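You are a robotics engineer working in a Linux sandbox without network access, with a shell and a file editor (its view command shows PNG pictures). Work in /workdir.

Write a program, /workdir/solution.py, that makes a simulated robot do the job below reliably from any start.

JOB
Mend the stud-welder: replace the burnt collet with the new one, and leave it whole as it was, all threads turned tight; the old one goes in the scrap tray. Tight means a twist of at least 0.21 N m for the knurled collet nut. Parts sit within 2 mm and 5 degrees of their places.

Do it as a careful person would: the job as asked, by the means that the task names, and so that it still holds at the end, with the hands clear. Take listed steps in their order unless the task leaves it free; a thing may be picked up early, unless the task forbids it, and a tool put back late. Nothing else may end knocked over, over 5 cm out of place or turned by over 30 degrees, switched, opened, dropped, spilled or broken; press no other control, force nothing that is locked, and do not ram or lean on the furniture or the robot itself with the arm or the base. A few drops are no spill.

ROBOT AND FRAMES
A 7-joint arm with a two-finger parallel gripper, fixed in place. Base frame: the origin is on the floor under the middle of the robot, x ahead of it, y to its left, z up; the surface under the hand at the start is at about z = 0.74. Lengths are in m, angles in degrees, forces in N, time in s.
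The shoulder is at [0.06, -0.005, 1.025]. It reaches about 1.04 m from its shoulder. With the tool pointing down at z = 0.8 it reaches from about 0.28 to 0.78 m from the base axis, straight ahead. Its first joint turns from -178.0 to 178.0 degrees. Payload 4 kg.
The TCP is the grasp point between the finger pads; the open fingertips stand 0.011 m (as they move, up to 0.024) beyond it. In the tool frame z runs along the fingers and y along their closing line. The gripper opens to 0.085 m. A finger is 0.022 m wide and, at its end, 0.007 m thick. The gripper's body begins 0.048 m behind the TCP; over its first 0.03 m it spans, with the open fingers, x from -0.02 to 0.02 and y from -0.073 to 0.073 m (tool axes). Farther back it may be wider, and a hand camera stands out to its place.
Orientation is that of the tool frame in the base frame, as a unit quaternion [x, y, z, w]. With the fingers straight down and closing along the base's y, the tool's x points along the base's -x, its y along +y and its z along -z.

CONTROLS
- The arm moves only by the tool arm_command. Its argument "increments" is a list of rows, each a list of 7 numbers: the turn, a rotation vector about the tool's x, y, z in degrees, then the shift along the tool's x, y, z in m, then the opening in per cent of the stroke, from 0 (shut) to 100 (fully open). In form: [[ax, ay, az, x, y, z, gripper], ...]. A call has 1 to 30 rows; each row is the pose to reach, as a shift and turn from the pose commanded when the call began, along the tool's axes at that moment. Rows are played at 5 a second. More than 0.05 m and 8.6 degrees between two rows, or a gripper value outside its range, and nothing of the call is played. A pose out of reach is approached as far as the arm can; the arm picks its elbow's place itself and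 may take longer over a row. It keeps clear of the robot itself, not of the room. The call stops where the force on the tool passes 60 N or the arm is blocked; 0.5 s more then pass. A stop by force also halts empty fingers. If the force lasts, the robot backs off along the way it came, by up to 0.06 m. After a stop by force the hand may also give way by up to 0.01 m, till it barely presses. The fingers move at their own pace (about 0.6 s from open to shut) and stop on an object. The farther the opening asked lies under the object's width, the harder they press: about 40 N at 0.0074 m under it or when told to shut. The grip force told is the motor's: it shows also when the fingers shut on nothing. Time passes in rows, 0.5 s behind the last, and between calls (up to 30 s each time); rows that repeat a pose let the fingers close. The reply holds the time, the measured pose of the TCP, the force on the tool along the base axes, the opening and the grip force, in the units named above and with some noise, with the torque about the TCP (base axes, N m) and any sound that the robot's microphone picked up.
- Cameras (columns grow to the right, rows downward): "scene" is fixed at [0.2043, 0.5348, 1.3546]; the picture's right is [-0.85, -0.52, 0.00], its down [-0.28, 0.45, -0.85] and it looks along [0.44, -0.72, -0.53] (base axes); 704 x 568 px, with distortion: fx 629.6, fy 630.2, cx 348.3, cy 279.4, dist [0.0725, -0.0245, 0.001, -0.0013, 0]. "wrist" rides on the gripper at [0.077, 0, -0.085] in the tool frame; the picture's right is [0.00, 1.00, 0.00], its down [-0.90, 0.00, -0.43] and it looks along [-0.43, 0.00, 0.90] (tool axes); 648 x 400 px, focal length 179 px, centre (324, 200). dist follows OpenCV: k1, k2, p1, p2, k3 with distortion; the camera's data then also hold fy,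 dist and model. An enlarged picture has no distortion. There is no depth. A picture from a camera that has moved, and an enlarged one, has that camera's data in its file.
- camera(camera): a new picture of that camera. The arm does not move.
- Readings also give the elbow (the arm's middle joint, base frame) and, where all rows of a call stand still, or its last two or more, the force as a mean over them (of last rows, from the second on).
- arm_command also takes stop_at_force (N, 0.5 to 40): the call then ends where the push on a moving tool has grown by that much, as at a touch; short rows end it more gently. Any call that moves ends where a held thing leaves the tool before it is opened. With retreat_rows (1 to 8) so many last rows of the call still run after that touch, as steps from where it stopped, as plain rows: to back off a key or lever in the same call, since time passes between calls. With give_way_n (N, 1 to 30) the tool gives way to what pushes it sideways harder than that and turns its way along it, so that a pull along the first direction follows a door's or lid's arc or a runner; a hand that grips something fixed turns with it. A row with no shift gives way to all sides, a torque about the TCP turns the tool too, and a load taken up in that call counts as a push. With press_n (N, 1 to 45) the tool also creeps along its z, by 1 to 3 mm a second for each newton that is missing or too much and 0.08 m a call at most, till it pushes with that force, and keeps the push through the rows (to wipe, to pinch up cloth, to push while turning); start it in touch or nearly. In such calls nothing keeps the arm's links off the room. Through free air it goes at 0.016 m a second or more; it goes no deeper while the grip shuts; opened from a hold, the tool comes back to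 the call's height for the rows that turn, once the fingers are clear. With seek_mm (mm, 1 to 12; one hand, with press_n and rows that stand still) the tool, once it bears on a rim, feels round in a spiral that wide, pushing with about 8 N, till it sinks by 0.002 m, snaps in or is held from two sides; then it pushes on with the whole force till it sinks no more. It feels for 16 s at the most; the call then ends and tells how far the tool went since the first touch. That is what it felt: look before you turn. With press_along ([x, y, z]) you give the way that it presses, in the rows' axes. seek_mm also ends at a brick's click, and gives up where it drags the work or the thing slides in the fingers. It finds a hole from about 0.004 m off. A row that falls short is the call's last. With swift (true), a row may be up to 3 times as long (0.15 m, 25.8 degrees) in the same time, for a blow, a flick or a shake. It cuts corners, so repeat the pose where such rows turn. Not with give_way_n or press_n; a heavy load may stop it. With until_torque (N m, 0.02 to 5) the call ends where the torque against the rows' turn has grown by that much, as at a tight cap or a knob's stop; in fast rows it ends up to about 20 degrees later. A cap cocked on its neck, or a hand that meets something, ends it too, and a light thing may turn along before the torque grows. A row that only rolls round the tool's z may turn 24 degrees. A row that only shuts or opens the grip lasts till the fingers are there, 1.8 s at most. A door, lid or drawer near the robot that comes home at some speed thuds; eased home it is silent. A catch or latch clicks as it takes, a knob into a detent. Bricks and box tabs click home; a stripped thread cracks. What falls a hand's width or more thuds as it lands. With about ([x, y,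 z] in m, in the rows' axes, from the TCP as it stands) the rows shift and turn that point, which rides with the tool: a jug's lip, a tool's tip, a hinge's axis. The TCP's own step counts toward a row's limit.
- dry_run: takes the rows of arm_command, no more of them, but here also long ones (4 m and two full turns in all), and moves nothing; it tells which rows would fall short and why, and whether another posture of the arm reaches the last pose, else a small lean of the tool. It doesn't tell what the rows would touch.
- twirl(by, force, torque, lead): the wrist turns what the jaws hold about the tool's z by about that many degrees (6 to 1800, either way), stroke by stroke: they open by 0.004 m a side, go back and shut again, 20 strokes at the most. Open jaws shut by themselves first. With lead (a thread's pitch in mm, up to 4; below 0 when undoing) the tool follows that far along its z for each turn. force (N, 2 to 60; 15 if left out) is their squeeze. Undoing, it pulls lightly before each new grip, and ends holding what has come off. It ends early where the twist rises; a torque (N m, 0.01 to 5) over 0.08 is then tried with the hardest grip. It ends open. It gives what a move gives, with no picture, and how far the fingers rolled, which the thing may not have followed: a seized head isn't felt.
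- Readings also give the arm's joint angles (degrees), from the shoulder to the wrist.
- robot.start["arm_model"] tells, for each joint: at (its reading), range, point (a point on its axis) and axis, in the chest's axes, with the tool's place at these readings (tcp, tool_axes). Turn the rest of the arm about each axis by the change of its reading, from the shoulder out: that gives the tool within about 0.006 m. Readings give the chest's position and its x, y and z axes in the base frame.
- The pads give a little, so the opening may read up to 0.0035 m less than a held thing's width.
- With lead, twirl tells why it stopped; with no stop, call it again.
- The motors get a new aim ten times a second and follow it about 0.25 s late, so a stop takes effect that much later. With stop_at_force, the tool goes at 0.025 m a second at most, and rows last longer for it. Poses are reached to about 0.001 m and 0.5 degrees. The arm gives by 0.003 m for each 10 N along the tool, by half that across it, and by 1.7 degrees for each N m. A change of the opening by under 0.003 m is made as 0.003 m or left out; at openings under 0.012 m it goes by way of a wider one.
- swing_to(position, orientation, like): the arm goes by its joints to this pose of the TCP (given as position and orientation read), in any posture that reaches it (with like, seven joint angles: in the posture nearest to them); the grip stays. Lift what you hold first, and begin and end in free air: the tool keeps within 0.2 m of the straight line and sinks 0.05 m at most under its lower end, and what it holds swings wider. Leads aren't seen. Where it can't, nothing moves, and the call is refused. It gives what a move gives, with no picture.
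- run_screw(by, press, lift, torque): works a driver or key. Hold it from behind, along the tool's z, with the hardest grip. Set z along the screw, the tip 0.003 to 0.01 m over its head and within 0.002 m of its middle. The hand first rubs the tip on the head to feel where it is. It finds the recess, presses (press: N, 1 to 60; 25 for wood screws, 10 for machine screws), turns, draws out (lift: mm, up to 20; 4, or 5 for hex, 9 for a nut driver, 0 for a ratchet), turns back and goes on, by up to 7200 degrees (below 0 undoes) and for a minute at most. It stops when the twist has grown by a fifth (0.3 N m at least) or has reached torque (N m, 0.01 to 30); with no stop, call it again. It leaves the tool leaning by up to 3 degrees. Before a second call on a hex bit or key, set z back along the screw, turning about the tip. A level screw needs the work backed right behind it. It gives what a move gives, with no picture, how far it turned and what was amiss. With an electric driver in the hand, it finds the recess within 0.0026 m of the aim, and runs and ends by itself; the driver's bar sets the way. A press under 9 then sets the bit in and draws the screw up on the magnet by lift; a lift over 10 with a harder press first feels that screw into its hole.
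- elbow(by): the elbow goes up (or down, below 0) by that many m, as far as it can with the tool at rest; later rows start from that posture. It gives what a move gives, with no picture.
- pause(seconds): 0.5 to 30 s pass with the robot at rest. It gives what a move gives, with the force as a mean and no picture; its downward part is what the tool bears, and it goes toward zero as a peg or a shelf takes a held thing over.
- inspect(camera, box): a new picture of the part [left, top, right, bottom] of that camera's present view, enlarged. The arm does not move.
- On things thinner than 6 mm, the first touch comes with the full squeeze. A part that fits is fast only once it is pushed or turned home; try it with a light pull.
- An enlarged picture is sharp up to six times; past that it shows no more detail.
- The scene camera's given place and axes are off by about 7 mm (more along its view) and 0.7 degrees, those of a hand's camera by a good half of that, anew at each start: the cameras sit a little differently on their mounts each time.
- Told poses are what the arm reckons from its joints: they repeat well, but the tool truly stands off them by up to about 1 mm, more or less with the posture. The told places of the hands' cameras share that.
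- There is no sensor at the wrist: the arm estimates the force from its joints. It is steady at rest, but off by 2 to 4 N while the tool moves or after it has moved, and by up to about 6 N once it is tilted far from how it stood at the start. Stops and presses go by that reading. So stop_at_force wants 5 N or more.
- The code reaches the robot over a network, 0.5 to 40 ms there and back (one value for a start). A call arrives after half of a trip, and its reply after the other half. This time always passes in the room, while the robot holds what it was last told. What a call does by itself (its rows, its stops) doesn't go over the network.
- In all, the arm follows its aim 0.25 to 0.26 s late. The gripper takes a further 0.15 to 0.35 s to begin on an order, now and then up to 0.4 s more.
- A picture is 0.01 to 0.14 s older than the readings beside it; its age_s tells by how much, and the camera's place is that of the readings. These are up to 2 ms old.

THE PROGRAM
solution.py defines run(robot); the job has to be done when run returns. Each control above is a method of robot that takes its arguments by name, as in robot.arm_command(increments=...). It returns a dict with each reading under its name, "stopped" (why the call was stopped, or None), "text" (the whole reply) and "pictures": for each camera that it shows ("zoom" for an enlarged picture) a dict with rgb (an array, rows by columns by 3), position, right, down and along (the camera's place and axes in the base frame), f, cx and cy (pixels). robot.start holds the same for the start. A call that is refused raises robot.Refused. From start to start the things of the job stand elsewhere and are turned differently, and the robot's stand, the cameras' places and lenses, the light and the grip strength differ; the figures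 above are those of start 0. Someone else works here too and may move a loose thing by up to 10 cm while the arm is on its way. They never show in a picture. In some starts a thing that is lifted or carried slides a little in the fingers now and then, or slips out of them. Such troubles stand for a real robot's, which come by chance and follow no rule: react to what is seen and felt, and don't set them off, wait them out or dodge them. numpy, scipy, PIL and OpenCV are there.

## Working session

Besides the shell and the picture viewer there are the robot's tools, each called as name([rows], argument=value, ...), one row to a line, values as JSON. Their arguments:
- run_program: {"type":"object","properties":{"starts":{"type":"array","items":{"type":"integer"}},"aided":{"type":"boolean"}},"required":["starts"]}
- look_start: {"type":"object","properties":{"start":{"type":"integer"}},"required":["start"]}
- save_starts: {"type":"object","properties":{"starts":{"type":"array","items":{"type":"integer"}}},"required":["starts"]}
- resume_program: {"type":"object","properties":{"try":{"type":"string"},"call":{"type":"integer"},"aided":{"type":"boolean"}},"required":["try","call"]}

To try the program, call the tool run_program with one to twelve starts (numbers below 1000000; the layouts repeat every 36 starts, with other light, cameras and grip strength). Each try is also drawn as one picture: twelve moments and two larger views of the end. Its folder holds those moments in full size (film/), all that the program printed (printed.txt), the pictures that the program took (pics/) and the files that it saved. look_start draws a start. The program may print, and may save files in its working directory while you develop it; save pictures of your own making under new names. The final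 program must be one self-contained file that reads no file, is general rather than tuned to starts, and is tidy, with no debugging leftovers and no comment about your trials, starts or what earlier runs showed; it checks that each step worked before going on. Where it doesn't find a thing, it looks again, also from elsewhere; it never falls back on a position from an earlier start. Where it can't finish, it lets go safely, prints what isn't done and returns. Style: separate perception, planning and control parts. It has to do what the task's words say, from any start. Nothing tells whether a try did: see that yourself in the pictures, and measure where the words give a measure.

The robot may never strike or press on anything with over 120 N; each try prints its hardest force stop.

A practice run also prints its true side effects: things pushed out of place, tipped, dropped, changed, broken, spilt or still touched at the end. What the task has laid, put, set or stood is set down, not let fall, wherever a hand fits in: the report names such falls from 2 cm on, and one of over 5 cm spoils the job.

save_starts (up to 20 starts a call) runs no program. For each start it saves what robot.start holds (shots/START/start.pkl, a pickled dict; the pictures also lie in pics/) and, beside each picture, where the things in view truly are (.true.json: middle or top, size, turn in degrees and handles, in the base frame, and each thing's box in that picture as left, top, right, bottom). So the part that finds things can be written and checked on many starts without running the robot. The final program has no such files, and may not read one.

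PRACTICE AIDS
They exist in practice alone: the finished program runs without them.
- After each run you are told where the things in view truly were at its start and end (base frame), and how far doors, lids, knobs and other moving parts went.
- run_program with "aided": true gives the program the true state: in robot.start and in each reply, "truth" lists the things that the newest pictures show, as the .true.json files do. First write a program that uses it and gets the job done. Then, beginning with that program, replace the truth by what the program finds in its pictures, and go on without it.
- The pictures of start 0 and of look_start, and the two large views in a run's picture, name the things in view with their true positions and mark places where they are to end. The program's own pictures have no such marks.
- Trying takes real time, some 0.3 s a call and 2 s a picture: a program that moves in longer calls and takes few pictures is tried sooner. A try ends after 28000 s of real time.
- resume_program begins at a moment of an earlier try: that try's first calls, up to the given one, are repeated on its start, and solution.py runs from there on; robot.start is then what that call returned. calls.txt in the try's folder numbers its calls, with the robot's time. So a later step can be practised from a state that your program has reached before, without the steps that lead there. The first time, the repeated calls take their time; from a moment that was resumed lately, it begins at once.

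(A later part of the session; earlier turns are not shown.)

```bash
cd /workdir && cat src/50_planning.py
```

```text
# ======================================================================================================
# Planning
# ======================================================================================================

class Scene:
    """What is known of the workplace."""

    def __init__(self):
        self.bench = self.welder = self.tray = None
        self.parts = {}         # the poses of the parts that rest somewhere
        self.last_seen = {}     # the last poses of those that are lost

    def seat(self, part):
        return self.welder.shifted(part.seat * UP)

    def on_spindle(self, part):
        return part in self.parts and flat_distance(self.parts[part].p, self.welder.p) < 4 * MM

    def is_seated(self, part, above=0.0, margin=3 * MM):
        """Whether a part is upright on the welder, no farther above its seat than given."""
        if not self.on_spindle(part):
            return False
        pose = self.parts[part]
        return pose.lean < 4 and -2 * MM < pose.p[2] - self.seat(part).p[2] < above + margin

    def in_tray(self, part):
        inside = np.append(TRAY_SIZE / 2, TRAY_RIM) * MM
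        return np.all(abs(self.tray.undo(self.parts[part].apply(part.grip.at / 2))) < inside)

    def lose(self, part, pose):
        self.parts.pop(part, None)
        self.last_seen[part] = pose

    def bodies(self, without=None, welder=WELDER_BARE):
        return [Body(welder, self.welder)] + [part.at(pose) for part, pose in self.parts.items() if part is not without]

    def obstacles(self, without=None):
        fixed = [Body(WELDER_BARE, self.welder)] + ([Body(TRAY, self.tray)] if self.tray else [])
        skins = [body.skin() for body in fixed + self.bodies(without)[1:]]
        return np.vstack([self.bench.points(fixed), *skins])


@dataclass
class Held:
    """A part in the hand, with its pose in the tool's frame."""
    part: Part
    grip: Grip
    pose: Pose

    @classmethod
    def between_pads(cls, part, grip, pose):
        """The part after the pads have closed on it, which centres it and brings it square to them."""
        if grip.line is None:
            squaring = np.cross(pose.axis, unit(pose.axis * (1, 0, 1)))
        else:
            line = pose.R @ grip.line
            squaring = np.cross(line, Y_AXIS * np.sign(line[1]))
        middle = pose.apply(grip.at)
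        return cls(part, grip, pose.turned(turn_about(np.degrees(squaring)), middle).shifted(-middle[1] * Y_AXIS))

    @property
    def slant(self):
        """The tool's tilt at which the part is upright."""
        return tilt_that_raises(self.pose.axis)

    def resting_tilts(self):
        """Lists (lean of the part, tilt of the tool) at which it can be set down, the most upright first."""
        if abs(self.pose.axis[1]) > 0.7:
            options = {(90, 0.0 if self.part.is_round else wrap(tilt_that_raises(self.pose.R[:, 0]), 180))}
        else:
            options = {(lean, round(wrap(self.slant + side * lean), 3)) for lean in self.part.leans for side in SIDES}
        return sorted((lean, tilt) for lean, tilt in options if TILT_RANGE[0] <= tilt <= TILT_RANGE[1])

    def regrips_needed(self):
        """How often the part has to be set down before it can go on the welder; None if it can't be set down."""
        if self.grip is self.part.grip and abs(self.slant) <= SEATING_TILT:
            return 0
        options = self.resting_tilts()
        return 1 + round(options[0][0] / 90) if options else None

    def tool_to_seat(self, point, yaw):
        """The tool's pose that has the part upright with its underside at a point."""
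        tool = tool_pose(point, yaw, self.slant)
        return tool.shifted(-tool.R @ self.pose.p)

    def tool_to_rest(self, point, yaw, tilt):
        """The tool's pose that has the part resting on a level, with its middle over a point of it."""
        tool = tool_pose(point, yaw, tilt)
        corners = self.part.at(tool @ self.pose).corners()
        return tool.shifted(point - at_height((corners.min(0) + corners.max(0)) / 2, corners[:, 2].min()))


# ---- the arm's reach ---------------------------------------------------------------------------------

SHOULDER = np.array([0.06, -0.005, 1.025])
UPPER_ARM, FOREARM, WRIST_TO_TCP, FULL_STRETCH = 0.421, 0.314, 0.3095, 0.729
FINGERS_DOWN = np.diag([1.0, -1.0, -1.0])
TILT_RANGE = (-36, 70)      # of the tool near the bench; below 0 the camera goes down
SEATING_TILT = 16           # the most with which the hand fits between the welder's legs

Posture = namedtuple("Posture", "stretch twist bend roll")


def tool_pose(point, yaw, tilt=0.0):
    """Fingers down with the camera toward yaw, then tilted about their closing line."""
    return Pose(point, turn("z", yaw) @ FINGERS_DOWN @ turn("y", tilt))


def untilted(tool):
    return tool_pose(tool.p, tool.yaw)


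def tilt_that_raises(vector):
    """The tool's tilt at which a vector, given along the tool's axes, points up."""
    return bearing((-vector[2], vector[0]))


def high_pose(heading, roll):
    """A pose far above everything on the bench."""
    return tool_pose(at_height(SHOULDER, 1.06) + turn("z", heading) @ [0.48, 0, 0], heading + roll)


def azimuth(point):
    return bearing(point - SHOULDER)


def wrist_from_shoulder(tool):
    return tool.p - WRIST_TO_TCP * tool.axis - SHOULDER


def posture(tool):
    """With the elbow up: the arm's stretch, the forearm's twist, the wrist's bend, and its roll (0: camera outward)."""
    wrist = wrist_from_shoulder(tool)
    stretch, elbow_hinge = np.linalg.norm(wrist), unit(np.cross(UP, wrist))
    droop = np.arccos(np.clip((FOREARM ** 2 + stretch ** 2 - UPPER_ARM ** 2) / (2 * FOREARM * stretch), -1, 1))
    forearm = Rotation.from_rotvec(droop * elbow_hinge).apply(wrist)
    hinge = np.cross(forearm, tool.axis)
    x, y, _ = hinge @ tool.R
    return Posture(stretch, angle_between(elbow_hinge, hinge), angle_between(forearm, tool.axis), bearing((-y, x)))


def in_reach(tool):
    stretch, twist, bend, roll = posture(tool)
    return 0.3 < stretch < FULL_STRETCH and twist < 95 and 25 < bend < 110 and abs(roll) < 152


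def headroom(tool):
    """How far the tool can rise before the arm is at full stretch."""
    wrist = wrist_from_shoulder(tool)
    return np.sqrt(max(FULL_STRETCH ** 2 - wrist[0] ** 2 - wrist[1] ** 2, 0)) - wrist[2]


def tool_angles(tool):
    """Yaw, pitch and bank of the tool, with the yaw counted as the wrist has to wind to it."""
    angles = Rotation.from_matrix(tool.R @ FINGERS_DOWN).as_euler("ZYX", degrees=True)
    wound = bearing(wrist_from_shoulder(tool)) + posture(tool).roll
    angles[0] = wound + wrap(angles[0] - wound)
    return angles


def line_between(start, goal, step=0.02, angle_step=8.0):
    """The poses that lead from start to goal in short steps, without start."""
    a, b = tool_angles(start), tool_angles(goal)
    count = int(np.ceil(max(np.linalg.norm(goal.p - start.p) / step, np.linalg.norm(b - a) / angle_step, 1e-3)))
    shares = np.arange(1, count + 1)[:, None] / count
    turns = Rotation.from_euler("ZYX", a + shares * (b - a), degrees=True).as_matrix()
    return [Pose(p, R @ FINGERS_DOWN) for p, R in zip(start.p + shares * (goal.p - start.p), turns)]


def path_through(start, goals, step, angle_step=8.4):
    return [pose for a, b in zip((start, *goals), goals) for pose in line_between(a, b, step, angle_step)]


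def winding(start, goal):
    return abs(tool_angles(goal)[0] - tool_angles(start)[0])


def is_easy(tool):
    """Whether the wrist can pass through a pose without being straightened, wrung or folded too far."""
    _, twist, bend, _ = posture(tool)
    return twist < 105 and 18 < bend < 114


# ---- room for the hand -------------------------------------------------------------------------------

class Space:
    """The room that the hand, at one opening and with what it holds, has among the obstacles."""
    PLENTY = 0.03

    def __init__(self, obstacles, opening, held=None):
        self.obstacles = obstacles
        self.bodies = [Body(fingers(opening) + HAND_BACK, Pose(np.zeros(3)))]
        self.bodies += [held.part.at(held.pose)] if held else []
        self.corners = np.vstack([body.corners() for body in self.bodies])
        self.low, self.high = self.corners.min(0) - self.PLENTY, self.corners.max(0) + self.PLENTY

    def clearance(self, tool):
        near = tool.undo(self.obstacles)
        near = near[np.all((near > self.low) & (near < self.high), axis=1)]
        return min(body.distance(near).min(initial=self.PLENTY) for body in self.bodies)

    def lowest(self, tool):
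        return tool.apply(self.corners)[:, 2].min()

    def lifted_clear(self, tool, margin=0.02):
        """The tool's pose, raised if need be till it has this margin to everything."""
        tool = tool.shifted(max(0.0, BENCH + margin - self.lowest(tool)) * UP)
        while (gap := self.clearance(tool)) < margin:
            tool = tool.shifted(max(margin - gap, 5 * MM) * UP)
        return tool


def plan_routes(space, start, goal):
    """Yields ways to a goal that the wrist can follow: the direct one, then one with the fingers down on the way."""
    for stops in ([goal], [untilted(start), untilted(goal), goal]):
        route = over_obstacles(space, [start] + path_through(start, stops, 0.02)) + [goal]
        if all(is_easy(tool) for tool in route[3:]):
            yield route


def over_obstacles(space, line):
    """The line of poses, raised no higher than it takes to clear everything and any standing part."""
    ends = [line[0].p[2], line[-1].p[2]]
    needed = np.array([space.lifted_clear(Pose(at_height(tool.p, min(ends)), tool.R)).p[2] for tool in line])
    wished = np.maximum(needed, [tool.p[2] + BENCH + 0.06 - space.lowest(tool) for tool in line])
    wished[[0, -1]] = np.maximum(wished[[0, -1]], ends)
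    places = np.array([tool.p[:2] for tool in line])
    ramps = (wished - np.linalg.norm(places[:, None] - places, axis=2)).max(axis=1)
    ceiling = [tool.p[2] + headroom(tool) for tool in line]
    heights = np.maximum(ndimage.maximum_filter1d(needed, 3), np.minimum(ramps, ceiling))
    return [Pose(at_height(tool.p, z), tool.R) for tool, z in zip(line, heights)]


def viewpoint(space, target, roll, offset):
    """A pose with the target at offset (along the tool's axes), or as near to that as reach and room allow."""
    tool = tool_pose(target, azimuth(target) + roll)
    tool = tool.shifted(-tool.R @ offset)
    inward = unit(at_height(SHOULDER - target, 0))
    for pull in np.arange(0, 0.31, 0.03):
        pose = space.lifted_clear(tool.shifted(pull * inward), 0.025)
        if in_reach(pose):
            return pose
    return None


def plan_viewpoints(space, screens, target, radius, height, start):
    """Two poses from which the hand's camera sees the surroundings of a target well, and from different sides."""
    points = target + grid([-radius, 0, radius], [-radius, 0, radius], [0.0])
    options = []
    for roll, ahead in product(range(-150, 151, 30), (0.01, 0.06, 0.11)):
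        tool = viewpoint(space, target, roll, np.array([ahead, 0, height]))
        if tool:
            camera = tool @ HAND_CAMERA
            seen = camera.undo(points)
            missed = np.any(abs(seen[:, :2]) > seen[:, 2:] * (1.5, 1.0), axis=1)
            for body in screens + [Body(body.shape, tool @ body.pose) for body in space.bodies[1:]]:
                missed |= body.hides(points, camera.p, 0.0)
            missed |= Body(space.bodies[0].shape[:-len(HAND_BACK)], tool).hides(points, camera.p, 0.0)
            options.append((6 * missed.mean() + 6 * np.linalg.norm(camera.p - target) + 3 * ahead, tool, camera.p - target))
    if not options:
        return []
    _, first, sight = min(options, key=lambda option: option[0] + winding(start, option[1]) / 400)
    _, second, _ = min(options, key=lambda option: option[0] + winding(first, option[1]) / 400
                       - min(angle_between(sight, option[2]), 32) / 15)
    return [first, second]


# ---- taking hold and setting down --------------------------------------------------------------------

@dataclass
class Grasp:
    grip: Grip
    tool: Pose
    opening: float

    @property
    def hover(self):
        return self.tool.shifted(-0.04 * self.tool.axis)

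    def holding(self, part, pose):
        return Held.between_pads(part, self.grip, self.tool.inverse() @ pose)


def closing_lines(grip, pose):
    """The lines along which the pads may close on a part, as far as they are fairly level."""
    if grip.line is None:
        level = unit(np.cross(UP, pose.axis)) if 2 < pose.lean < 178 else pose.R[:, 0]
        lines = [turn_about(pose.axis, angle) @ level for angle in range(0, 360, 15)]
    else:
        lines = [side * pose.R @ grip.line for side in SIDES]
    return [line for line in lines if abs(line[2]) < 0.55]


def grip_pose(grip, pose, line, tilt, floor):
    """The tool's pose that has the pads well round the part, and the fingertips just above the floor."""
    down, tip = unit(line[2] * line - UP), fingertip(grip.width)
    tool = Pose(pose.apply(grip.at), np.column_stack([np.cross(line, down), line, down]) @ turn("y", tilt))
    tool = tool.shifted((PAD_WIDTH / 2 - tip) * tool.axis)
    corners = grid([-PAD_WIDTH / 2, PAD_WIDTH / 2], np.array(SIDES) * (grip.width / 2 + 0.012), [tip])
    return tool.shifted(max(0.0, floor + MM - tool.apply(corners)[:, 2].min()) * UP)


def squeezed_in(grasp, pose):
    """Yields (drawback, grasp): the grasp itself, then narrower, shallower and sidelong ones that still hold."""
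    grip, tool = grasp.grip, grasp.tool
    for aside, back, spare in product((0, -7, 7), (0, 3, 6, 9), (20, 7)):
        moved = Pose(tool.apply(np.array([aside, 0, -back]) * MM), tool.R)
        x, _, z = moved.undo(pose.apply(grip.at))
        if abs(x) < PAD_WIDTH / 2 - MM and z < fingertip(grip.width) - 2 * MM:
            yield abs(aside) / 3 + back / 3 + (spare < 10), Grasp(grip, moved, grip.width + spare * MM)


def rough_grasps(part, pose, start, for_seating):
    """Yields (cost, grasp) for all that is in reach. A part that lies is best taken so that it can be stood up."""
    floor = part.at(pose).underside()
    for grip in part.grips:
        for line, tilt in product(closing_lines(grip, pose), (0, -8, 8, -15, 15, -24, 24, -30, -35, 35, 45, 55, 62)):
            grasp = Grasp(grip, grip_pose(grip, pose, line, tilt, floor), grip.width)
            held = grasp.holding(part, pose)
            regrips = held.regrips_needed()
            if regrips is not None and in_reach(grasp.tool) and headroom(grasp.tool) > 0.035:
                cost = abs(tilt) / 12 + 8 * abs(line[2]) + 6 * (grip is not part.grip)
                cost += winding(start, grasp.tool) / 400 + max(abs(posture(grasp.tool).roll) - 115, 0) / 20
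                if for_seating and regrips:
                    cost += 12 * regrips + abs(held.resting_tilts()[0][1]) / 10
                yield cost, grasp


def plan_grasps(obstacles, part, pose, start, for_seating=True):
    """Yields the ways to take a part that the hand has room for, the best first."""
    obstacles = obstacles[(obstacles[:, 2] > part.at(pose).underside() + 2 * MM)
                          & (np.linalg.norm(obstacles - pose.p, axis=1) < 0.45)]

    @cache
    def space(grip, opening):
        return Space(np.vstack([obstacles, *(Body([solid], pose).skin() for solid in grip.spares)]), opening)

    def room(grasp):
        tool, shut, opened = grasp.tool, space(grasp.grip, grasp.grip.width), space(grasp.grip, grasp.opening)
        if shut.lowest(tool) < BENCH - MM or shut.clearance(tool) < 0.5 * MM:
            return 0.0
        return min(opened.clearance(stage) for stage in (tool, tool.shifted(-0.02 * tool.axis), grasp.hover))

    ready = []
    for cost, rough in sorted(rough_grasps(part, pose, start, for_seating), key=lambda option: option[0]):
        while ready and ready[0][0] <= cost:
            yield ready.pop(0)[1]
        for drawback, grasp in squeezed_in(rough, pose):
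            if (gap := room(grasp)) > MM:
                insort(ready, (cost + drawback + 3 * (1 - gap / Space.PLENTY) ** 3, grasp), key=lambda option: option[0])
                break
    yield from (grasp for _, grasp in ready)


def yaws_from(start):
    return [start.yaw + turned for turned in sorted(range(-180, 180, 15), key=abs)]


def plan_parkings(scene, held, start):
    """Yields tool poses that set the held part down, as upright as they can, on open bench near the welder."""
    obstacles = scene.obstacles()
    space = Space(obstacles, held.grip.width + 0.02, held)
    radius = np.linalg.norm(held.part.at(Pose(np.zeros(3))).corners()[:, :2], axis=1).max()
    cells, room = scene.bench.cells[::4, ::4], scene.bench.room(scene.bodies())[::4, ::4] - radius
    merit = (np.minimum(room, 0.075) - 0.1 * np.linalg.norm(cells - scene.welder.p, axis=2)
             - 0.4 * np.maximum(abs(np.linalg.norm((cells - SHOULDER)[..., :2], axis=2) - 0.53) - 0.07, 0))
    spots = cells[room > 0.03][np.argsort(-merit[room > 0.03])][:90:3]
    for choosy, (lean, tilt) in product((True, False), held.resting_tilts() or [(None, 0.0)]):
        for spot, yaw in product(spots, yaws_from(start)):
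            tool = held.tool_to_rest(spot, yaw, tilt)
            if in_reach(tool) and headroom(tool) > 0.08 and space.clearance(tool) > 0.02:
                if not (choosy and lean) or can_stand_up(obstacles, held.part, tool @ held.pose, tool):
                    yield tool


def can_stand_up(obstacles, part, pose, start):
    """Whether a part that lies at this pose can be taken so that it can be set down upright."""
    grasp = next(plan_grasps(obstacles, part, pose, start), None)
    return grasp and grasp.holding(part, pose).regrips_needed() <= 1


def plan_scrappings(scene, held, start):
    """Yields tool poses that set the held part down in the middle of the tray."""
    space = Space(scene.obstacles(), held.grip.width + 0.02)
    tilts = sorted((tilt for _, tilt in held.resting_tilts()), key=abs) + [0.0]
    for tilt, yaw in product(tilts, yaws_from(start)):
        tool = held.tool_to_rest(scene.tray.p + TRAY_FLOOR * MM * UP, yaw, tilt)
        if in_reach(tool) and headroom(tool) > 0.05 and space.clearance(tool.shifted(0.012 * UP)) > 0.008:
            yield tool


def seating_yaw(welder, held=None):
    """The tool's yaw that has the fingers close across the line of the welder's legs."""
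    if held and not held.part.is_round:
        return welder.yaw - (tool_pose(welder.p, 0, held.slant) @ held.pose).yaw
    tilt = held.slant if held else 0.0
    poses = [tool_pose(welder.p + 0.15 * UP, welder.yaw + 90 * side, tilt) for side in SIDES]
    return min(poses, key=lambda tool: abs(posture(tool).roll)).yaw
```

```bash
cd /workdir && cat src/60_control.py src/70_looking.py
```

```text
# ======================================================================================================
# Control
# ======================================================================================================

class Arm:
    """Moves the tool along poses in the base frame, and keeps track of what the hand holds."""

    def __init__(self, robot, scene):
        self.robot, self.scene = robot, scene
        self.held, self.sounds = None, []
        self._read(robot.start)
        self.aim, self.opening = self.pose, FULLY_OPEN

    def _read(self, reply):
        self.pose = Pose(reply["position"], Rotation.from_quat(reply["orientation"]).as_matrix())
        self.width, self.stopped, self.joints = reply["grip_width"], reply["stopped"] or "", reply["joint angles"]
        self.sounds.append(str(reply.get("heard") or ""))
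        if self.held and (self.width < self.held.grip.width - 6 * MM or "left the tool" in self.stopped):
            self._lose_part()

    def _lose_part(self):
        held, self.held = self.held, None
        self.scene.lose(held.part, self.pose @ held.pose)
        self._read(self.robot.pause(seconds=3))
        self.aim = self.pose
        raise Mishap(f"the {held.part.name} slipped out of the fingers")

    def _rows(self, poses):
        """The poses as rows, with turns that wind on past half a circle."""
        rows, turned = [], np.zeros(3)
        for pose in poses:
            short = self.aim.turn_to(pose)
            long = short * (1 - 360 / max(np.linalg.norm(short), 1e-9))
            turned = min(short, long, key=lambda vector: np.linalg.norm(vector - turned))
            rows.append([*map(float, turned), *map(float, self.aim.undo(pose.p)), 100 * self.opening / FULLY_OPEN])
        return rows

    def _command(self, poses, **options):
        self._read(self.robot.arm_command(increments=self._rows(poses), **options))

    def _can_follow(self, poses):
        rows = self._rows(path_through(self.aim, poses, 0.03))
        picked = np.unique(np.linspace(0, len(rows) - 1, 30).round().astype(int))
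        return "would fall short" not in self.robot.dry_run(increments=[rows[i] for i in picked])

    def _play(self, poses, **options):
        """Runs through the poses, one a row. Tells whether a touch ended that early."""
        for first in range(0, len(poses), 30):
            chunk = poses[first:first + 30]
            self._command(chunk, **options)
            if self.stopped and "stop_at_force" in options:
                way = unit(chunk[-1].p - self.aim.p)
                self.aim = self.aim.shifted(way * np.dot(way, self.pose.p - self.aim.p))
                return True
            self.aim = chunk[-1]
            astray = np.linalg.norm(self.pose.p - self.aim.p) > 8 * MM or max(abs(self.aim.turn_to(self.pose))) > 5
            if self.stopped or astray and not options:
                self.aim = self.pose
                raise Mishap(f"the arm fell short ({self.stopped or 'out of reach'})")
        return False

    def move(self, *goals, step=0.03):
        self._play(path_through(self.aim, goals, step) + [goals[-1]])

    def rise(self, by, step=0.03):
        self.move(self.aim.shifted(float(np.clip(headroom(self.aim), 0, by)) * UP), step=step)

    def travel(self, goal, opening=None, onward=()):
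        """Goes to a pose round everything that is known to be in the way, if the arm can get there and on to the
        onward poses. Tells whether it went."""
        opening = self.opening if self.held or opening is None else opening
        routes = plan_routes(Space(self.scene.obstacles(), max(opening, self.width), self.held), self.aim, goal)
        route = next((route for route in routes if self._can_follow([*route, *onward])), None)
        if route is None:
            return False
        if opening != self.opening and route[0].p[2] > self.aim.p[2] + 5 * MM:
            self.move(route.pop(0))
        self.opening = opening
        self.move(*route)
        if abs(self.joints[6] - posture(self.aim).roll) > 12:
            self._read(self.robot.elbow(by=0.2))
        self._trim_aim()
        return True

    def _trim_aim(self):
        """In free air the tool scatters about its true aim, so each landing corrects the reckoned aim a little."""
        turned = turn_about(self.aim.turn_to(self.pose), 0.25)
        self.aim = Pose(0.75 * self.aim.p + 0.25 * self.pose.p, self.aim.R @ turned)

    def feel_to(self, point, force=7.0):
        """Goes gently toward a point. Tells whether it touched something on the way."""
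        count = max(1, int(np.ceil(np.linalg.norm(point - self.aim.p) / (2.5 * MM))))
        poses = [Pose(p, self.aim.R) for p in np.linspace(self.aim.p, point, count + 1)[1:]]
        return self._play(poses, stop_at_force=force)

    def set_opening(self, opening):
        self.opening = opening
        self._play([self.aim] * 2)

    def press(self, force, seconds):
        """Pushes along the tool, and draws back into free air. The aim creeps on in a push, so it is read anew."""
        self._command([self.aim] * int(5 * seconds), press_n=force)
        self._command([self.aim.shifted(-back * self.aim.axis) for back in np.linspace(0.005, 0.03, 6)])
        self._read(self.robot.pause(seconds=0.5))
        self.aim = self.pose

    def swing_to(self, goal):
        """Takes up the elbow-up posture that the planning counts on."""
        like = [azimuth(goal.p), 20, 0, 80, 0, 80, posture(goal).roll]
        orientation = Rotation.from_matrix(goal.R).as_quat()
        self._read(self.robot.swing_to(position=goal.p.tolist(), orientation=orientation.tolist(), like=like))
        self.aim = self.pose

    def untangle(self):
        """Turns the wrist back, high above the bench, if it has gone over to its other side."""
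        if abs(self.joints[4]) > 125 or self.joints[5] < 0:
            goal = high_pose(azimuth(self.aim.p), -90)
            self.rise(goal.p[2] - self.aim.p[2])
            self.swing_to(goal)

    def screw_in(self, degrees, torque):
        """One stroke of the wrist with the jaws closing by themselves. Tells whether the torque was reached."""
        self._read(self.robot.twirl(by=degrees, force=20, torque=torque, lead=THREAD_PITCH / MM))
        self.aim, self.opening = self.pose, self.width
        return "rose to the torque" in self.stopped


class Eyes:
    """Takes the hand's camera to where it sees what is wanted, and enters what it finds in the scene."""

    def __init__(self, robot, arm, scene):
        self.robot, self.arm, self.scene = robot, arm, scene
        self.calibration, self.overviews = Calibration(), []
        self.lens = View(robot.start["pictures"]["wrist"], self.calibration)

    def _view(self, picture):
        return View(picture, self.calibration, [Body(fingers(self.arm.width), self.arm.pose)])

    def overview(self):
        return self._view(self.robot.camera(camera="wrist")["pictures"]["wrist"])

    def close_up(self, point, radius):
        """An enlarged picture of what lies within radius of a point."""
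        seen = (self.arm.pose @ HAND_CAMERA @ self.calibration.pose()).undo(point)
        depth, size = max(seen[2], 0.02), self.lens.size
        half = size / size[1] * np.clip(self.lens.f * radius / depth, size[1] / 12, size[1] / 2)
        middle = np.clip(self.lens.centre + self.lens.f * seen[:2] / depth, half, size - half)
        box = [int(round(edge)) for edge in (*(middle - half), *(middle + half))]
        return self._view(self.robot.inspect(camera="wrist", box=box)["pictures"]["zoom"])

    def _viewpoints(self, target, radius, height, without=None):
        """Goes to each of two viewpoints in turn."""
        arm = self.arm
        space = Space(self.scene.obstacles(), arm.width if arm.held else FULLY_OPEN, arm.held)
        screens = [body for body in self.scene.bodies(without) if body.distance(target) > 0]
        for tool in plan_viewpoints(space, screens, target, radius, height, arm.aim):
            if arm.travel(tool, FULLY_OPEN):
                yield tool

    # ---- the workplace

    def survey(self):
        """Finds the welder from high above, maps the bench round it, and measures it from close by."""
        def look_from(heading, roll):
            self.arm.move(high_pose(heading, roll))
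            self.overviews.append(self.overview())
            return self.overviews[-1]

        self.arm.swing_to(high_pose(0, -90))
        self.calibration.learn_bench([self.lens, look_from(0, -90)])
        welder = spot_welder(self.overviews[-1:])
        for heading, roll in ((-40, -90), (-80, -90), (-40, 90), (0, 90), (40, 90), (80, 90), (40, -90)):
            welder = welder or spot_welder([look_from(heading, roll)])
        if welder is None:
            raise GiveUp("the welder is nowhere to be seen")
        toward_room = wrap(welder.yaw + 90 - azimuth(welder.p)) > 0
        for heading, roll in ((38, -90), (20, 0), (0, 90), (-25, 90)):
            look_from(azimuth(welder.p) + (heading if toward_room else -heading), roll if toward_room else -roll)
        self._enter_welder(welder)
        self._enter_welder(self._measure_welder(welder))

    def _enter_welder(self, welder):
        self.scene.welder = welder
        self.scene.parts = {part: self.scene.seat(part) for part in STACK}
        self.scene.bench = BenchMap(welder.p, self.overviews)

    def _measure_welder(self, welder):
        """Fits the welder's pose, and the camera's true place on the hand, to close-ups from all round."""
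        space, views = Space(self.scene.obstacles(), FULLY_OPEN), []
        for roll, offset in ((120, (0.03, 0, 0.06)), (85, (0.06, 0.04, 0.05)), (35, (0, -0.03, 0.07)),
                             (-20, (0.05, 0.04, 0.05)), (-80, (0.06, -0.04, 0.08)), (-115, (-0.01, 0.02, 0.05))):
            tool = viewpoint(space, welder.apply(0.15 * UP), roll, np.array(offset))
            if not (tool and self.arm.travel(tool, FULLY_OPEN)):
                continue
            views.append(self.close_up(welder.apply(0.1 * UP), 0.085))
            if len(views) == 1:
                poses = [welder @ Pose(np.zeros(3), turn("z", half + yaw)) for half in (0, 180) for yaw in spaced(6, 2)]
                welder = best_matches(views, WELDER, poses, grid(spaced(0.024, 0.002), spaced(0.024, 0.002), [0.0]))[0][1]
            fit = fit_edges(views, WELDER.at(welder), [0.01, 0.01, 0, 0, 0, 0.05], calibration=self.calibration,
                            reaches=(12, 8, 5, 3, 2, 2))
            welder = fit.pose
        if len(views) < 4 or fit.support < SURE:
            raise Mishap("the close-ups of the welder don't agree")
        return welder

    def find_tray(self):
        scene = self.scene
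        known = scene.bodies()[:1]
        if scene.tray is None:
            scene.tray = next(filter(None, (spot_tray(view, known) for view in self.overviews)), None)
        for target, height in product([pose.p for pose in (scene.tray, scene.welder) if pose], (0.17, 0.27)):
            for _ in self._viewpoints(target + 0.03 * UP, 0.09, height):
                if tray := spot_tray(self.overview(), known):
                    scene.tray = tray
                    return
        raise Mishap("the scrap tray is nowhere to be seen")

    # ---- the parts

    def find(self, part):
        """Looks for a part where it should be, then wherever else its colour shows. Returns its pose."""
        scene = self.scene
        expected = scene.parts.get(part)
        last = expected or scene.last_seen.get(part)
        if expected:
            if self._examine(part, expected.apply(part.mark), expected, last):
                return scene.parts[part]
            scene.lose(part, expected)
        tried = []
        for spot in self._leads(part, last):
            if all(flat_distance(spot, other) > 0.02 for other in tried):
                tried.append(spot)
                if self._examine(part, spot, None, last):
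                    return scene.parts[part]
        raise Mishap(f"the {part.name} is nowhere to be seen")

    def _leads(self, part, last):
        scene = self.scene
        near = at_height((last or scene.welder).p, BENCH + 0.02)

        def spots(view):
            found = [spot for spot in likely_spots(view, part, scene.bodies(part, WELDER_WORKS))
                     if scene.bench.may_hold_a_part(spot)]
            return sorted(found, key=lambda spot: flat_distance(spot, near))[:3]

        if last is None:
            for view in self.overviews:
                yield from spots(view)
        elif flat_distance(near, scene.welder.p) < 0.03:
            yield scene.seat(part).apply(part.mark)
        around = [scene.welder.apply([x, y, 0.02]) for x, y in ((0, 0), (0, 0.3), (-0.2, 0), (0, -0.25), (0.15, 0.1))]
        for target in [near] + around:
            for view in [self.overview() for _ in self._viewpoints(target, 0.1, 0.2)]:
                yield from spots(view)
        yield scene.welder.apply(0.07 * UP)

    def _examine(self, part, spot, expected, last):
        scene = self.scene
        radius = (0.04 if expected else 0.06) if part.is_round else 0.08
        views = [self.close_up(spot, radius) for _ in self._viewpoints(spot, radius / 2, 0.085, part)]
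        pose = locate(views, part, spot, scene.bodies(part), expected) if views else None
        if pose is None:
            return False
        if last and not part.is_round and abs(wrap(pose.yaw - last.yaw)) > 90:
            pose = pose @ Pose(np.zeros(3), turn("z", 180))
        scene.parts[part] = pose
        for view in views:
            scene.bench.carve(view, [part.at(pose)])
        return True

    def confirm(self, part):
        """Checks that the part is between the open fingers, and returns its pose."""
        pose = self.scene.parts[part]
        view = self.close_up(pose.apply(part.mark), 0.035)
        found = locate_again(view, part, pose, self.scene.bodies(part))
        if found is None:
            self.scene.lose(part, pose)
            raise Mishap(f"the {part.name} is no longer where it was")
        return found

    def look_in_hand(self, over_welder=False):
        """Measures how the held part sits in the fingers and, over the welder, where the welder is from here."""
        arm, scene = self.arm, self.scene
        part, pose = arm.held.part, arm.pose @ arm.held.pose
        view = self.close_up(pose.p + 0.005 * UP, 0.042)
        if found := locate_in_hand(view, part, pose, arm.pose):
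            arm.held = replace(arm.held, pose=arm.pose.inverse() @ found)
        if over_welder:
            others = scene.bodies()[1:] + [part.at(found or pose)]
            fit = fit_edges([view], scene.bodies()[0], [0.5 * MM, 0.5 * MM, 0, 0, 0, 0], others=others)
            if fit.support > LIKELY:
                scene.welder = fit.pose
```

```bash
cd /workdir && cat src/80_handling.py src/90_job.py debug.py exp_drop.py ed.py cases.py ev_loc.py
```

```text
class Handler:
    """Takes parts, sets them down, and works the welder's thread and snap fit."""
    STROKE = 100            # of the wrist between the welder's legs
    TIGHT = 0.35            # N m, with a margin over what the nut asks for the noise of the reading
    NUDGES = [np.zeros(3)] + [turn("z", angle) @ [radius, 0, 0] for radius in (0.8 * MM, 1.6 * MM)
                              for angle in (0, 180, 90, 270, 45, 225, 135, 315)]

    def __init__(self, arm, eyes, scene):
        self.arm, self.eyes, self.scene = arm, eyes, scene

    def fetch(self, part, for_seating=True):
        """Ends with the part in the hand; for seating, in a grip that can hold it upright over the welder."""
        arm = self.arm
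        for _ in range(5):
            if arm.held is None:
                self._pick(part, for_seating)
            if not for_seating or arm.held.regrips_needed() == 0:
                return
            self.park()
        raise Mishap(f"the {part.name} won't stand upright")

    def _pick(self, part, for_seating):
        arm, scene = self.arm, self.scene
        pose = scene.parts[part] if scene.on_spindle(part) else self.eyes.find(part)
        if part is NUT and scene.is_seated(NUT, THREAD_LENGTH):
            grip, pose = NUT.grip, self._unscrew()
        else:
            grasps = islice(plan_grasps(scene.obstacles(part), part, pose, arm.aim, for_seating), 30)
            grip, pose = self._reach_round(part, grasps)
            self._shut_on(part, grip)
        arm.held = Held.between_pads(part, grip, arm.pose.inverse() @ pose)
        del scene.parts[part]
        arm.rise(0.025, step=3 * MM)

    def _reach_round(self, part, grasps):
        """Brings the open fingers round a part, in the first grasp that the arm reaches. Returns that one's grip,
        and the part's pose as seen from there."""
        arm = self.arm
        grasp = next((grasp for grasp in grasps if arm.travel(grasp.hover, grasp.opening, [grasp.tool])), None)
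        if grasp is None:
            self.scene.lose(part, self.scene.parts[part])
            raise Mishap(f"the hand can't get at the {part.name}")
        if arm.feel_to(grasp.tool.p, 8.0):
            if np.linalg.norm(arm.pose.p - grasp.tool.p) > 3 * MM:
                self.scene.lose(part, self.scene.parts[part])
                raise Mishap(f"the fingers met something on their way to the {part.name}")
            arm.rise(0.7 * MM)
        return grasp.grip, self.eyes.confirm(part)

    def _shut_on(self, part, grip):
        self.arm.set_opening(0.0)
        if not -4 * MM < self.arm.width - grip.width < 2.5 * MM:
            self.arm.set_opening(min(max(self.arm.width, grip.width) + 0.01, FULLY_OPEN))
            self.scene.lose(part, self.scene.parts[part])
            raise Mishap(f"the fingers missed the {part.name}")

    def _release(self):
        arm = self.arm
        held, arm.held = arm.held, None
        self.scene.parts[held.part] = arm.pose @ held.pose
        arm.set_opening(held.grip.width + 0.012)

    def _height_over(self, level):
        return self.arm.held.part.at(self.arm.pose @ self.arm.held.pose).underside() - level

    def _lower_onto(self, level):
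        """Lowers the held part till it bears on something. Returns how far above the level that is."""
        self.arm.feel_to(self.arm.aim.p - (self._height_over(level) + 5 * MM) * UP)
        return self._height_over(level)

    def _set_down(self, options, level):
        arm = self.arm
        if not any(arm.travel(tool.shifted(0.03 * UP), onward=[tool]) for tool in islice(options, 30)):
            raise Mishap(f"the hand finds no way to set the {arm.held.part.name} down")
        self.eyes.look_in_hand()
        if self._lower_onto(level) > 3 * MM:
            self.eyes.look_in_hand()
            if self._lower_onto(level) > 6 * MM:
                self.scene.bench.block(arm.held.part.at(arm.pose @ arm.held.pose))
                raise Mishap(f"something is in the way under the {arm.held.part.name}")
        self._release()
        arm.rise(0.04)

    def park(self):
        self._set_down(plan_parkings(self.scene, self.arm.held, self.arm.aim), BENCH)

    def put_in_tray(self):
        self._set_down(plan_scrappings(self.scene, self.arm.held, self.arm.aim), BENCH + TRAY_FLOOR * MM)

    def slip_on(self, above_seat=0.0):
        """Lowers the held part onto the welder, feeling for the way if it meets a rim, and lets go there."""
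        arm, scene, part = self.arm, self.scene, self.arm.held.part
        yaw, level = seating_yaw(scene.welder, arm.held), scene.seat(part).p[2] + above_seat
        if not arm.travel(arm.held.tool_to_seat(scene.welder.p + (part.entry + 0.022) * UP, yaw)):
            self.park()
            raise Mishap(f"the hand can't bring the {part.name} over the welder")
        self.eyes.look_in_hand(over_welder=True)
        if arm.held.regrips_needed() != 0:
            raise Mishap(f"the {part.name} has turned in the fingers")
        height = scene.welder.p[2] + part.entry + 0.006
        for nudge in self.NUDGES:
            tool = arm.held.tool_to_seat(at_height(scene.welder.p + nudge, height), yaw)
            arm.move(Pose(at_height(arm.aim.p, tool.p[2]), arm.aim.R) if nudge.any() else tool, tool, step=0.01)
            gap = self._lower_onto(level)
            if gap > 2.5 * MM and not nudge.any():
                self.eyes.look_in_hand()
                gap = self._height_over(level)
            if gap <= 2.5 * MM:
                self._release()
                return
            height = level + gap + 3 * MM
        raise Mishap(f"the {part.name} won't go on")

    # ---- the nut's thread

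    def _nut_grip(self, turned):
        """The tool round the nut, wherever on its thread that is, turned anticlockwise from between the legs."""
        point = self.scene.seat(NUT).p + (THREAD_LENGTH + MM + fingertip(NUT.grip.width)) * UP
        return tool_pose(point, seating_yaw(self.scene.welder) + turned)

    def _unscrew(self):
        """Undoes the nut stroke by stroke, till it follows a light pull. Returns its pose, held."""
        arm, half, pull = self.arm, self.STROKE / 2, 3 * MM
        self._reach_round(NUT, [Grasp(NUT.grip, self._nut_grip(0), NUT.grip.width + 0.01)])
        for _ in range(int(1.6 * THREAD_LENGTH / THREAD_PITCH * 360 / self.STROKE)):
            arm.move(self._nut_grip(-half))
            self._shut_on(NUT, NUT.grip)
            arm.move(self._nut_grip(half).shifted(THREAD_PITCH * self.STROKE / 360 * UP))
            before = arm.pose.p[2]
            arm.rise(pull, step=MM)
            risen = arm.pose.p[2] - before
            if risen > 0.65 * pull:
                arm.rise(0.004, step=MM)
                arm.move(Pose(arm.aim.p, self._nut_grip(0).R))
                return self.scene.seat(NUT).shifted((THREAD_LENGTH + arm.pose.p[2] - before) * UP)
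            arm.move(self._nut_grip(half))
            arm.set_opening(NUT.grip.width + 0.008)
        raise GiveUp("the nut doesn't come off")

    def screw_down(self):
        """Runs the nut down its thread till two strokes in a row end at the full torque."""
        arm, at_torque = self.arm, 0
        for _ in range(int(2 * THREAD_LENGTH / THREAD_PITCH * 360 / self.STROKE)):
            arm.opening = NUT.grip.width + 0.008
            arm.move(self._nut_grip(self.STROKE / 2))
            at_torque = at_torque + 1 if arm.screw_in(self.STROKE, self.TIGHT) else 0
            if at_torque == 2:
                arm.move(self._nut_grip(0))
                self.scene.parts[NUT] = self.scene.seat(NUT)
                return
        arm.move(self._nut_grip(0))
        self.scene.lose(NUT, self.scene.parts[NUT])
        raise Mishap("the nut doesn't get tight")

    # ---- the foot's snap fit

    def press_foot(self):
        """Pushes the foot home with the fingertips on the rim of its shroud."""
        arm, opening = self.arm, 0.02
        rim = FOOT.at(self.scene.seat(FOOT)).corners()[:, 2].max()
        tool = tool_pose(at_height(self.scene.welder.p, rim + fingertip(opening)), arm.aim.yaw)
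        arm.move(Pose(at_height(arm.aim.p, tool.p[2] + 0.015), arm.aim.R), tool.shifted(0.015 * UP))
        arm.set_opening(opening)
        if not arm.feel_to(tool.p - 4 * MM * UP) or arm.pose.p[2] > tool.p[2] + 5 * MM:
            raise Mishap("the gun foot isn't on its pins")
        arm.press(36.0, seconds=2)


# ======================================================================================================
# The job
# ======================================================================================================

class Job:
    ATTEMPTS = 5

    def __init__(self, robot):
        self.robot, self.scene = robot, Scene()
        self.arm = Arm(robot, self.scene)
        self.eyes = Eyes(robot, self.arm, self.scene)
        self.hands = Handler(self.arm, self.eyes, self.scene)

    def steps(self):
        return [("find the welder", self.eyes.survey),
                ("find the scrap tray", self.eyes.find_tray),
                ("find the new collet", lambda: self.eyes.find(NEW_COLLET)),
                ("take the gun foot off", lambda: self.take_off(FOOT)),
                ("take the spatter guard off", lambda: self.take_off(GUARD)),
                ("unscrew the collet nut", lambda: self.take_off(NUT)),
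                ("put the burnt collet in the scrap tray", self.scrap),
                ("fit the new collet", lambda: self.put_on(NEW_COLLET)),
                ("screw the collet nut on tight", lambda: self.put_on(NUT)),
                ("fit the spatter guard", lambda: self.put_on(GUARD)),
                ("fit the gun foot", lambda: self.put_on(FOOT))]

    def run(self):
        steps = self.steps()
        try:
            while steps:
                self.persist(steps[0][1])
                print("Done:", steps.pop(0)[0])
        except (GiveUp, Mishap, self.robot.Refused) as trouble:
            print(f"Stopping, as {trouble}. Not done:", "; ".join(name for name, _ in steps))
        self.withdraw()

    def persist(self, step):
        """Runs a step till it works. Each one goes on from whatever state a mishap has left."""
        for _ in range(self.ATTEMPTS):
            try:
                return step()
            except Mishap as mishap:
                print(f"Trying again, as {mishap}")
                self.back_off()
        raise GiveUp("one step failed again and again")

    def back_off(self):
        try:
            self.arm.rise(0.03, step=5 * MM)
            self.arm.untangle()
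        except Mishap as mishap:
            print(f"While backing off, {mishap}")

    def take_off(self, part):
        self.hands.fetch(part, for_seating=False)
        self.hands.park()

    def scrap(self):
        if not self.is_scrapped():
            self.hands.fetch(BURNT_COLLET, for_seating=False)
            self.eyes.find_tray()
            self.hands.put_in_tray()
            if not self.is_scrapped():
                raise Mishap("the burnt collet isn't in the tray")

    def is_scrapped(self):
        if self.arm.held or self.scene.on_spindle(BURNT_COLLET):
            return False
        self.eyes.find(BURNT_COLLET)
        self.eyes.find_tray()
        return self.scene.in_tray(BURNT_COLLET)

    def put_on(self, part):
        loose_at = THREAD_LENGTH if part is NUT else 0.0
        if not self.scene.is_seated(part, loose_at):
            self.hands.fetch(part)
            self.arm.sounds.clear()
            self.hands.slip_on(loose_at)
        if part is NUT:
            self.hands.screw_down()
        if part is FOOT:
            self.hands.press_foot()
        self.eyes.find(part)
        unheard = part is FOOT and not any("snap" in sound for sound in self.arm.sounds)
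        if not self.scene.is_seated(part, margin=(0.6 if unheard else 2) * MM):
            raise Mishap(f"the {part.name} doesn't sit in its place")

    def withdraw(self):
        """Sets down whatever is still held, and takes the hand clear."""
        arm = self.arm
        try:
            if arm.held:
                self.persist(lambda: arm.held and self.hands.park())
            if self.scene.bench:
                arm.travel(tool_pose(at_height(0.35 * SHOULDER + 0.65 * arm.aim.p, 1.03), arm.aim.yaw), FULLY_OPEN)
        except (GiveUp, Mishap, self.robot.Refused) as trouble:
            print(f"The hand isn't clear, as {trouble}")


def run(robot):
    Job(robot).run()


# ---- development wrapper (not part of the final program)
import pickle as _pk, time as _tm
np.set_printoptions(precision=1, suppress=True, linewidth=200)
_LOG=open('log.txt','w'); _CASES=[]; _S={}
_NAMES={'new collet':('new collet',27),'burnt collet':('burnt collet',27),'collet nut':('knurled collet nut',10),'spatter guard':('white spatter guard',8),'gun foot':('gun foot',13.6)}
def _log(*a): print('[%3d %4.0f]'%(_S.get('n',0),_S.get('t',0)),*a,file=_LOG,flush=True)
class _Robot:
    def __init__(s,r): s._r=r; s.start=r.start; s.Refused=r.Refused
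    def __getattr__(s,k):
        f=getattr(s._r,k)
        def g(**kw):
            r=f(**kw); _S['n']=_S.get('n',0)+1
            if 'time' in r: _S['t']=r['time']; _S['r']=r
            if 'truth' in r: _S['truth']=r['truth']
            if r.get('heard'): _log('   heard',r['heard'])
            if k=='twirl': _log('   twirl',r.get('fingers rolled'),(r['stopped'] or '')[-30:],'z %.1f'%(r['position'][2]*1000),np.array(r['ft_torque'])*10)
            if 'would fall short' in r: _log('   dry',r['would fall short'][:150])
            if k=='arm_command' and 'short' in r['text']: _log('   short',r['text'][:250])
            if 0 and k=='elbow': _log('   elbow',r['joint angles'],(np.array(r['position'])-_S['job'].arm.aim.p)*1000)
            if 'press_n' in kw: _log('   press z %.1f'%(r['position'][2]*1000),r['ft_force'])
            if r.get('stopped') and k=='arm_command' and 'changed by as much' not in r['stopped']: _log('   stop',r['stopped'])
            j=r.get('joint angles')
            if j is not None and 'position' in r:
                e=posture(Pose(r['position'],Rotation.from_quat(r['orientation']).as_matrix())).roll-j[6]
                if abs(e)>_S.get('je',25)+3: _S['je']=abs(e); _log('   roll estimate off by %.0f'%e,j)
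            return r
        return g
def _err(part,pose):
    n,h=_NAMES[part.name]
    for t in _S.get('truth') or []:
        if t['name']==n and pose: return 'err %s tilt %s'%((pose.apply([0,0,h*MM])-t['centre'])*1000,t.get('tilt'))
    return ''
def _P(p): return p and '%s lean %.1f yaw %.1f'%(p.p*1000,p.lean,p.yaw)
def _wrap(name,show,cls=None):
    f=getattr(cls,name) if cls else globals()[name]
    def g(*a,**k):
        t=_tm.process_time(); r=f(*a,**k); s=show(r,*a,**k)
        if s is not None: _log(name,s,'(%.1fs)'%(_tm.process_time()-t) if _tm.process_time()-t>1 else '')
        return r
    setattr(cls,name,g) if cls else globals().__setitem__(name,g)
_fe=fit_edges
def fit_edges(*a,**k):
    r=_fe(*a,**k); _S.setdefault('sup',[]).append(round(r.support,2)); return r
def _sup(): s=_S.get('sup',[]); _S['sup']=[]; return s if len(s)<7 else 'max %.2f of %d'%(max(s),len(s))
def _dump(v): return dict(picture=dict(rgb=v.rgb.astype('u1'),position=v.told.p,right=v.told.R[:,0],down=v.told.R[:,1],along=v.told.R[:,2],f=v.f,cx=v.centre[0],cy=v.centre[1]),offset=v.calibration.offset,bench=v.calibration.bench,screens=[(b.pose.p,b.pose.R) for b in v.screens],width=v.width)
_ov=Eyes._view
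def _view(s,p): v=_ov(s,p); v.width=s.arm.width; return v
Eyes._view=_view
def _case(kind,views,part,pose,r,**k):
    W=_S['job'].scene; q=lambda p:p and (p.p,p.R)
    _CASES.append(dict(kind=kind,n=_S['n'],views=[_dump(v) for v in views],part=part.name,pose=q(pose),result=q(r),truth=_S.get('truth'),welder=q(W.welder),parts={p.name:q(x) for p,x in W.parts.items()},**k))
def _loc(r,views,part,near,others,expected=None):
    _case('locate',views,part,expected,r,near=near); return f'{part.name} near {near*1000} -> {_P(r)} {_err(part,r)} {_sup()}'
_wrap('locate',_loc)
def _ag(r,v,part,pose,o): _case('again',[v],part,pose,r); return f'{part.name} moved {r and (r.p-pose.p)*1000} {_err(part,r)} {_sup()}'
_wrap('locate_again',_ag)
def _ih(r,v,part,pose,tool): _case('hand',[v],part,pose,r,tool=(tool.p,tool.R)); return f'{part.name} slid {r and (r.p-pose.p)@tool.R*1000} turned {r and pose.turn_to(r)} {_err(part,r)} {_sup()}'
_wrap('locate_in_hand',_ih)
_wrap('spot_welder',lambda r,v:_P(r) or 'None')
_wrap('_measure_welder',lambda r,s,w:f'{_P(r)} mount {s.calibration.offset*([1000]*3+[57.3]*3)} {_sup()}',Eyes)
_wrap('find_tray',lambda r,s:_P(s.scene.tray),Eyes)
_wrap('look_in_hand',lambda r,s,over_welder=False:f'welder {_P(s.scene.welder)} {_sup()}' if over_welder else None,Eyes)
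_T=lambda t:t and '%s angles %s posture %s'%(t.p*1000,tool_angles(t),np.array(posture(t))*[1000,1,1,1])
_rr=Handler._reach_round
def _reach_round(s,part,g):
    _log('grasp',part.name,'grip',part.grips.index(g.grip),_T(g.tool),'open %.0f'%(g.opening*1000)); return _rr(s,part,g)
Handler._reach_round=_reach_round
_wrap('_release',lambda r,s:_T(s.arm.pose),Handler)
_wrap('_lower_onto',lambda r,s,l:'gap %.1f F %s off %s'%(r*1000,_S['r']['ft_force'],(s.arm.pose.p-s.arm.aim.p)*1000),Handler)
_wrap('_unscrew',lambda r,s:_P(r),Handler)
_pr=print
def print(*a,**k):
    if 'file' in k: return _pr(*a,**k)
    _log('##',*a)
    if a[0]!='Done:': _pr(*a)
def run(robot):
    try: _S['job']=Job(_Robot(robot)); EXPERIMENT(_S['job'])
    finally:
        b=_S['job'].scene.bench
        _pk.dump(dict(cases=_CASES,overviews=[_dump(v) for v in _S['job'].eyes.overviews],bench=b and (b.cells,b.height,b.top)),open('cases.pkl','wb'))
def EXPERIMENT(job): job.run()
NDROP=4
def EXPERIMENT(job):
    arm,hands,scene=job.arm,job.hands,job.scene
    rng=np.random.default_rng(int(job.robot.start['pictures']['wrist']['rgb'].sum())+SEED)
    for name,step in job.steps()[:3]: job.persist(step)
    def hover(): return arm.held.tool_to_seat(scene.welder.p+(arm.held.part.entry+0.022)*UP,seating_yaw(scene.welder,arm.held))
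    def drop_on_way(goal):
        space=Space(scene.obstacles(),max(arm.opening,arm.width),arm.held)
        poses=path_through(arm.aim,plan_route(space,arm.aim,goal),0.03)
        poses=poses[:rng.integers(2,len(poses)+1)]
        if len(poses)>20: arm._play(poses[:-20]); poses=poses[-20:]
        held,arm.held=arm.held,None
        rows=arm._rows(poses)
        for r in rows[-2:]: r[6]=(held.grip.width+0.012)/FULLY_OPEN*100
        arm._read(job.robot.arm_command(increments=rows)); arm.aim=poses[-1]; arm.opening=held.grip.width+0.012
        scene.lose(held.part,arm.pose@held.pose); arm._read(job.robot.pause(seconds=2))
        _log('@@ DROP',held.part.name,'from',scene.welder.undo((arm.pose@held.pose).p)*1000)
        job.back_off()
    def torture(part):
        try:
            job.persist(lambda: hands.fetch(part))
            for i in range(NDROP):
                try:
                    if rng.random()<.5 or flat_distance(arm.aim.p,scene.welder.p)<.12:
                        arm.travel(hover()); drop_on_way(next(plan_parkings(scene,arm.held,arm.aim)).shifted(.03*UP))
                    else: drop_on_way(hover())
                except Mishap as m: _log('@@ real',m); job.back_off()
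                n=_S['n']; job.persist(lambda: hands.fetch(part)); _log('@@ OK',part.name,'calls',_S['n']-n)
            job.persist(lambda: job.take_off(part)); return True
        except GiveUp as g:
            _log('@@ FAIL',part.name,g)
            job.eyes.overview(); job.robot.camera(camera='scene'); _log('@@',[t for t in _S['truth'] if t['name']==_NAMES[part.name][0]])
            if arm.held: arm._read(job.robot.arm_command(increments=[[0,0,0,0,0,0,100]])); arm.held=None; arm.opening=FULLY_OPEN
    for part in (FOOT,GUARD,NUT,BURNT_COLLET,NEW_COLLET): torture(part)
SEED=0
def sub(f,a,b,n=1):
    s=open(f).read(); assert s.count(a)>=1,(f,a); open(f,'w').write(s.replace(a,b,n))
def between(f,a,b,new):
    s=open(f).read(); i=s.index(a); j=s.index(b,i) if b else len(s); open(f,'w').write(s[:i]+new+s[j:])
exec(open('/workdir/dev.py').read())
exec(src(''))
import pickle
def mkview(d):
    c=Calibration(); c.offset=d['offset'].copy(); c.bench=d['bench']
    return View(d['picture'],c,[Body(fingers(d['width']),Pose(*s)) for s in d['screens']])
PARTS={p.name:p for p in (NEW_COLLET,BURNT_COLLET,NUT,GUARD,FOOT)}
def cases(run,want=lambda c:True):
    import glob
    D=pickle.load(open(glob.glob(f'/workdir/runs/{run}*')[0]+'/cases.pkl','rb'))
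    for c in D['cases']:
        if not want(c): continue
        c=dict(c); c['views']=[mkview(v) for v in c['views']]; c['part']=PARTS[c['part']]
        for k in ('pose','result','welder','tool'):
            if c.get(k): c[k]=Pose(*c[k])
        c['parts']={PARTS[k]:Pose(*v) for k,v in c['parts'].items()}
        c['others']=[Body(WELDER_BARE,c['welder'])]+[p.at(x) for p,x in c['parts'].items() if p is not c['part']]
        yield c
def edgeview(view,body,others=(),size=300):
    im=view.rgb[:,:,::-1].astype(np.uint8).copy()
    p,px,n=visible_edges(view,body,others)
    if len(px):
        o,cl=edge_offsets(view,px,n,2); s=cl*np.exp(-.5*(o/1.2)**2)
    mid=view.project(body.corners()); lo,hi=mid.min(0),mid.max(0); c=(lo+hi)/2; h=max(hi-lo)*.6+5
    k=size/(2*h); M=np.array([[k,0,size/2-k*c[0]],[0,k,size/2-k*c[1]]])
    im=cv2.warpAffine(im,M,(size,size),flags=cv2.INTER_CUBIC)
    for u,q in zip(px,s if len(px) else []): cv2.circle(im,tuple(np.round(M@[*u,1]).astype(int)),1,(0,255,0) if q>.5 else (0,0,255),-1)
    return im
def sheet(ims,name,cols=4):
    ims=ims+[np.zeros_like(ims[0])]*(-len(ims)%cols)
    cv2.imwrite(name,np.vstack([np.hstack(ims[i:i+cols]) for i in range(0,len(ims),cols)]))
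def lab(im,t): cv2.putText(im,t,(3,14),0,.45,(0,255,255),1); return im
exec(open('/workdir/cases.py').read())
import sys,time
NAMES={'new collet':('new collet',27),'burnt collet':('burnt collet',27),'collet nut':('knurled collet nut',10),'spatter guard':('white spatter guard',8),'gun foot':('gun foot',13.6)}
def truth(c):
    n,h=NAMES[c['part'].name]
    return next((t for t in c['truth'] or [] if t['name']==n),None),h
if __name__=='__main__':
  for run in sys.argv[1:]:
    for c in cases(run,lambda c:c['kind']=='locate'):
        if c['kind']!='locate' or not c['views']: continue
        t,h=truth(c); there=t and flat_distance(t['centre'],c['near'])<0.06
        t0=time.time(); fit=locate(c['views'],c['part'],c['near'],c['others'],c['pose'])
        err=np.linalg.norm(fit.pose.apply([0,0,h*MM])-t['centre'])*1000 if t and fit.pose else 999
        print(run,c['n'],c['part'].name.replace(' ','_'),'there' if there else 'absent','good' if err<3 and abs(fit.pose.lean-t['tilt'])<6 else 'bad','%.2f'%fit.support,'err %.1f'%err,'lean',fit.pose and round(fit.pose.lean),t and t['tilt'],'%.1fs'%(time.time()-t0),flush=True)
```

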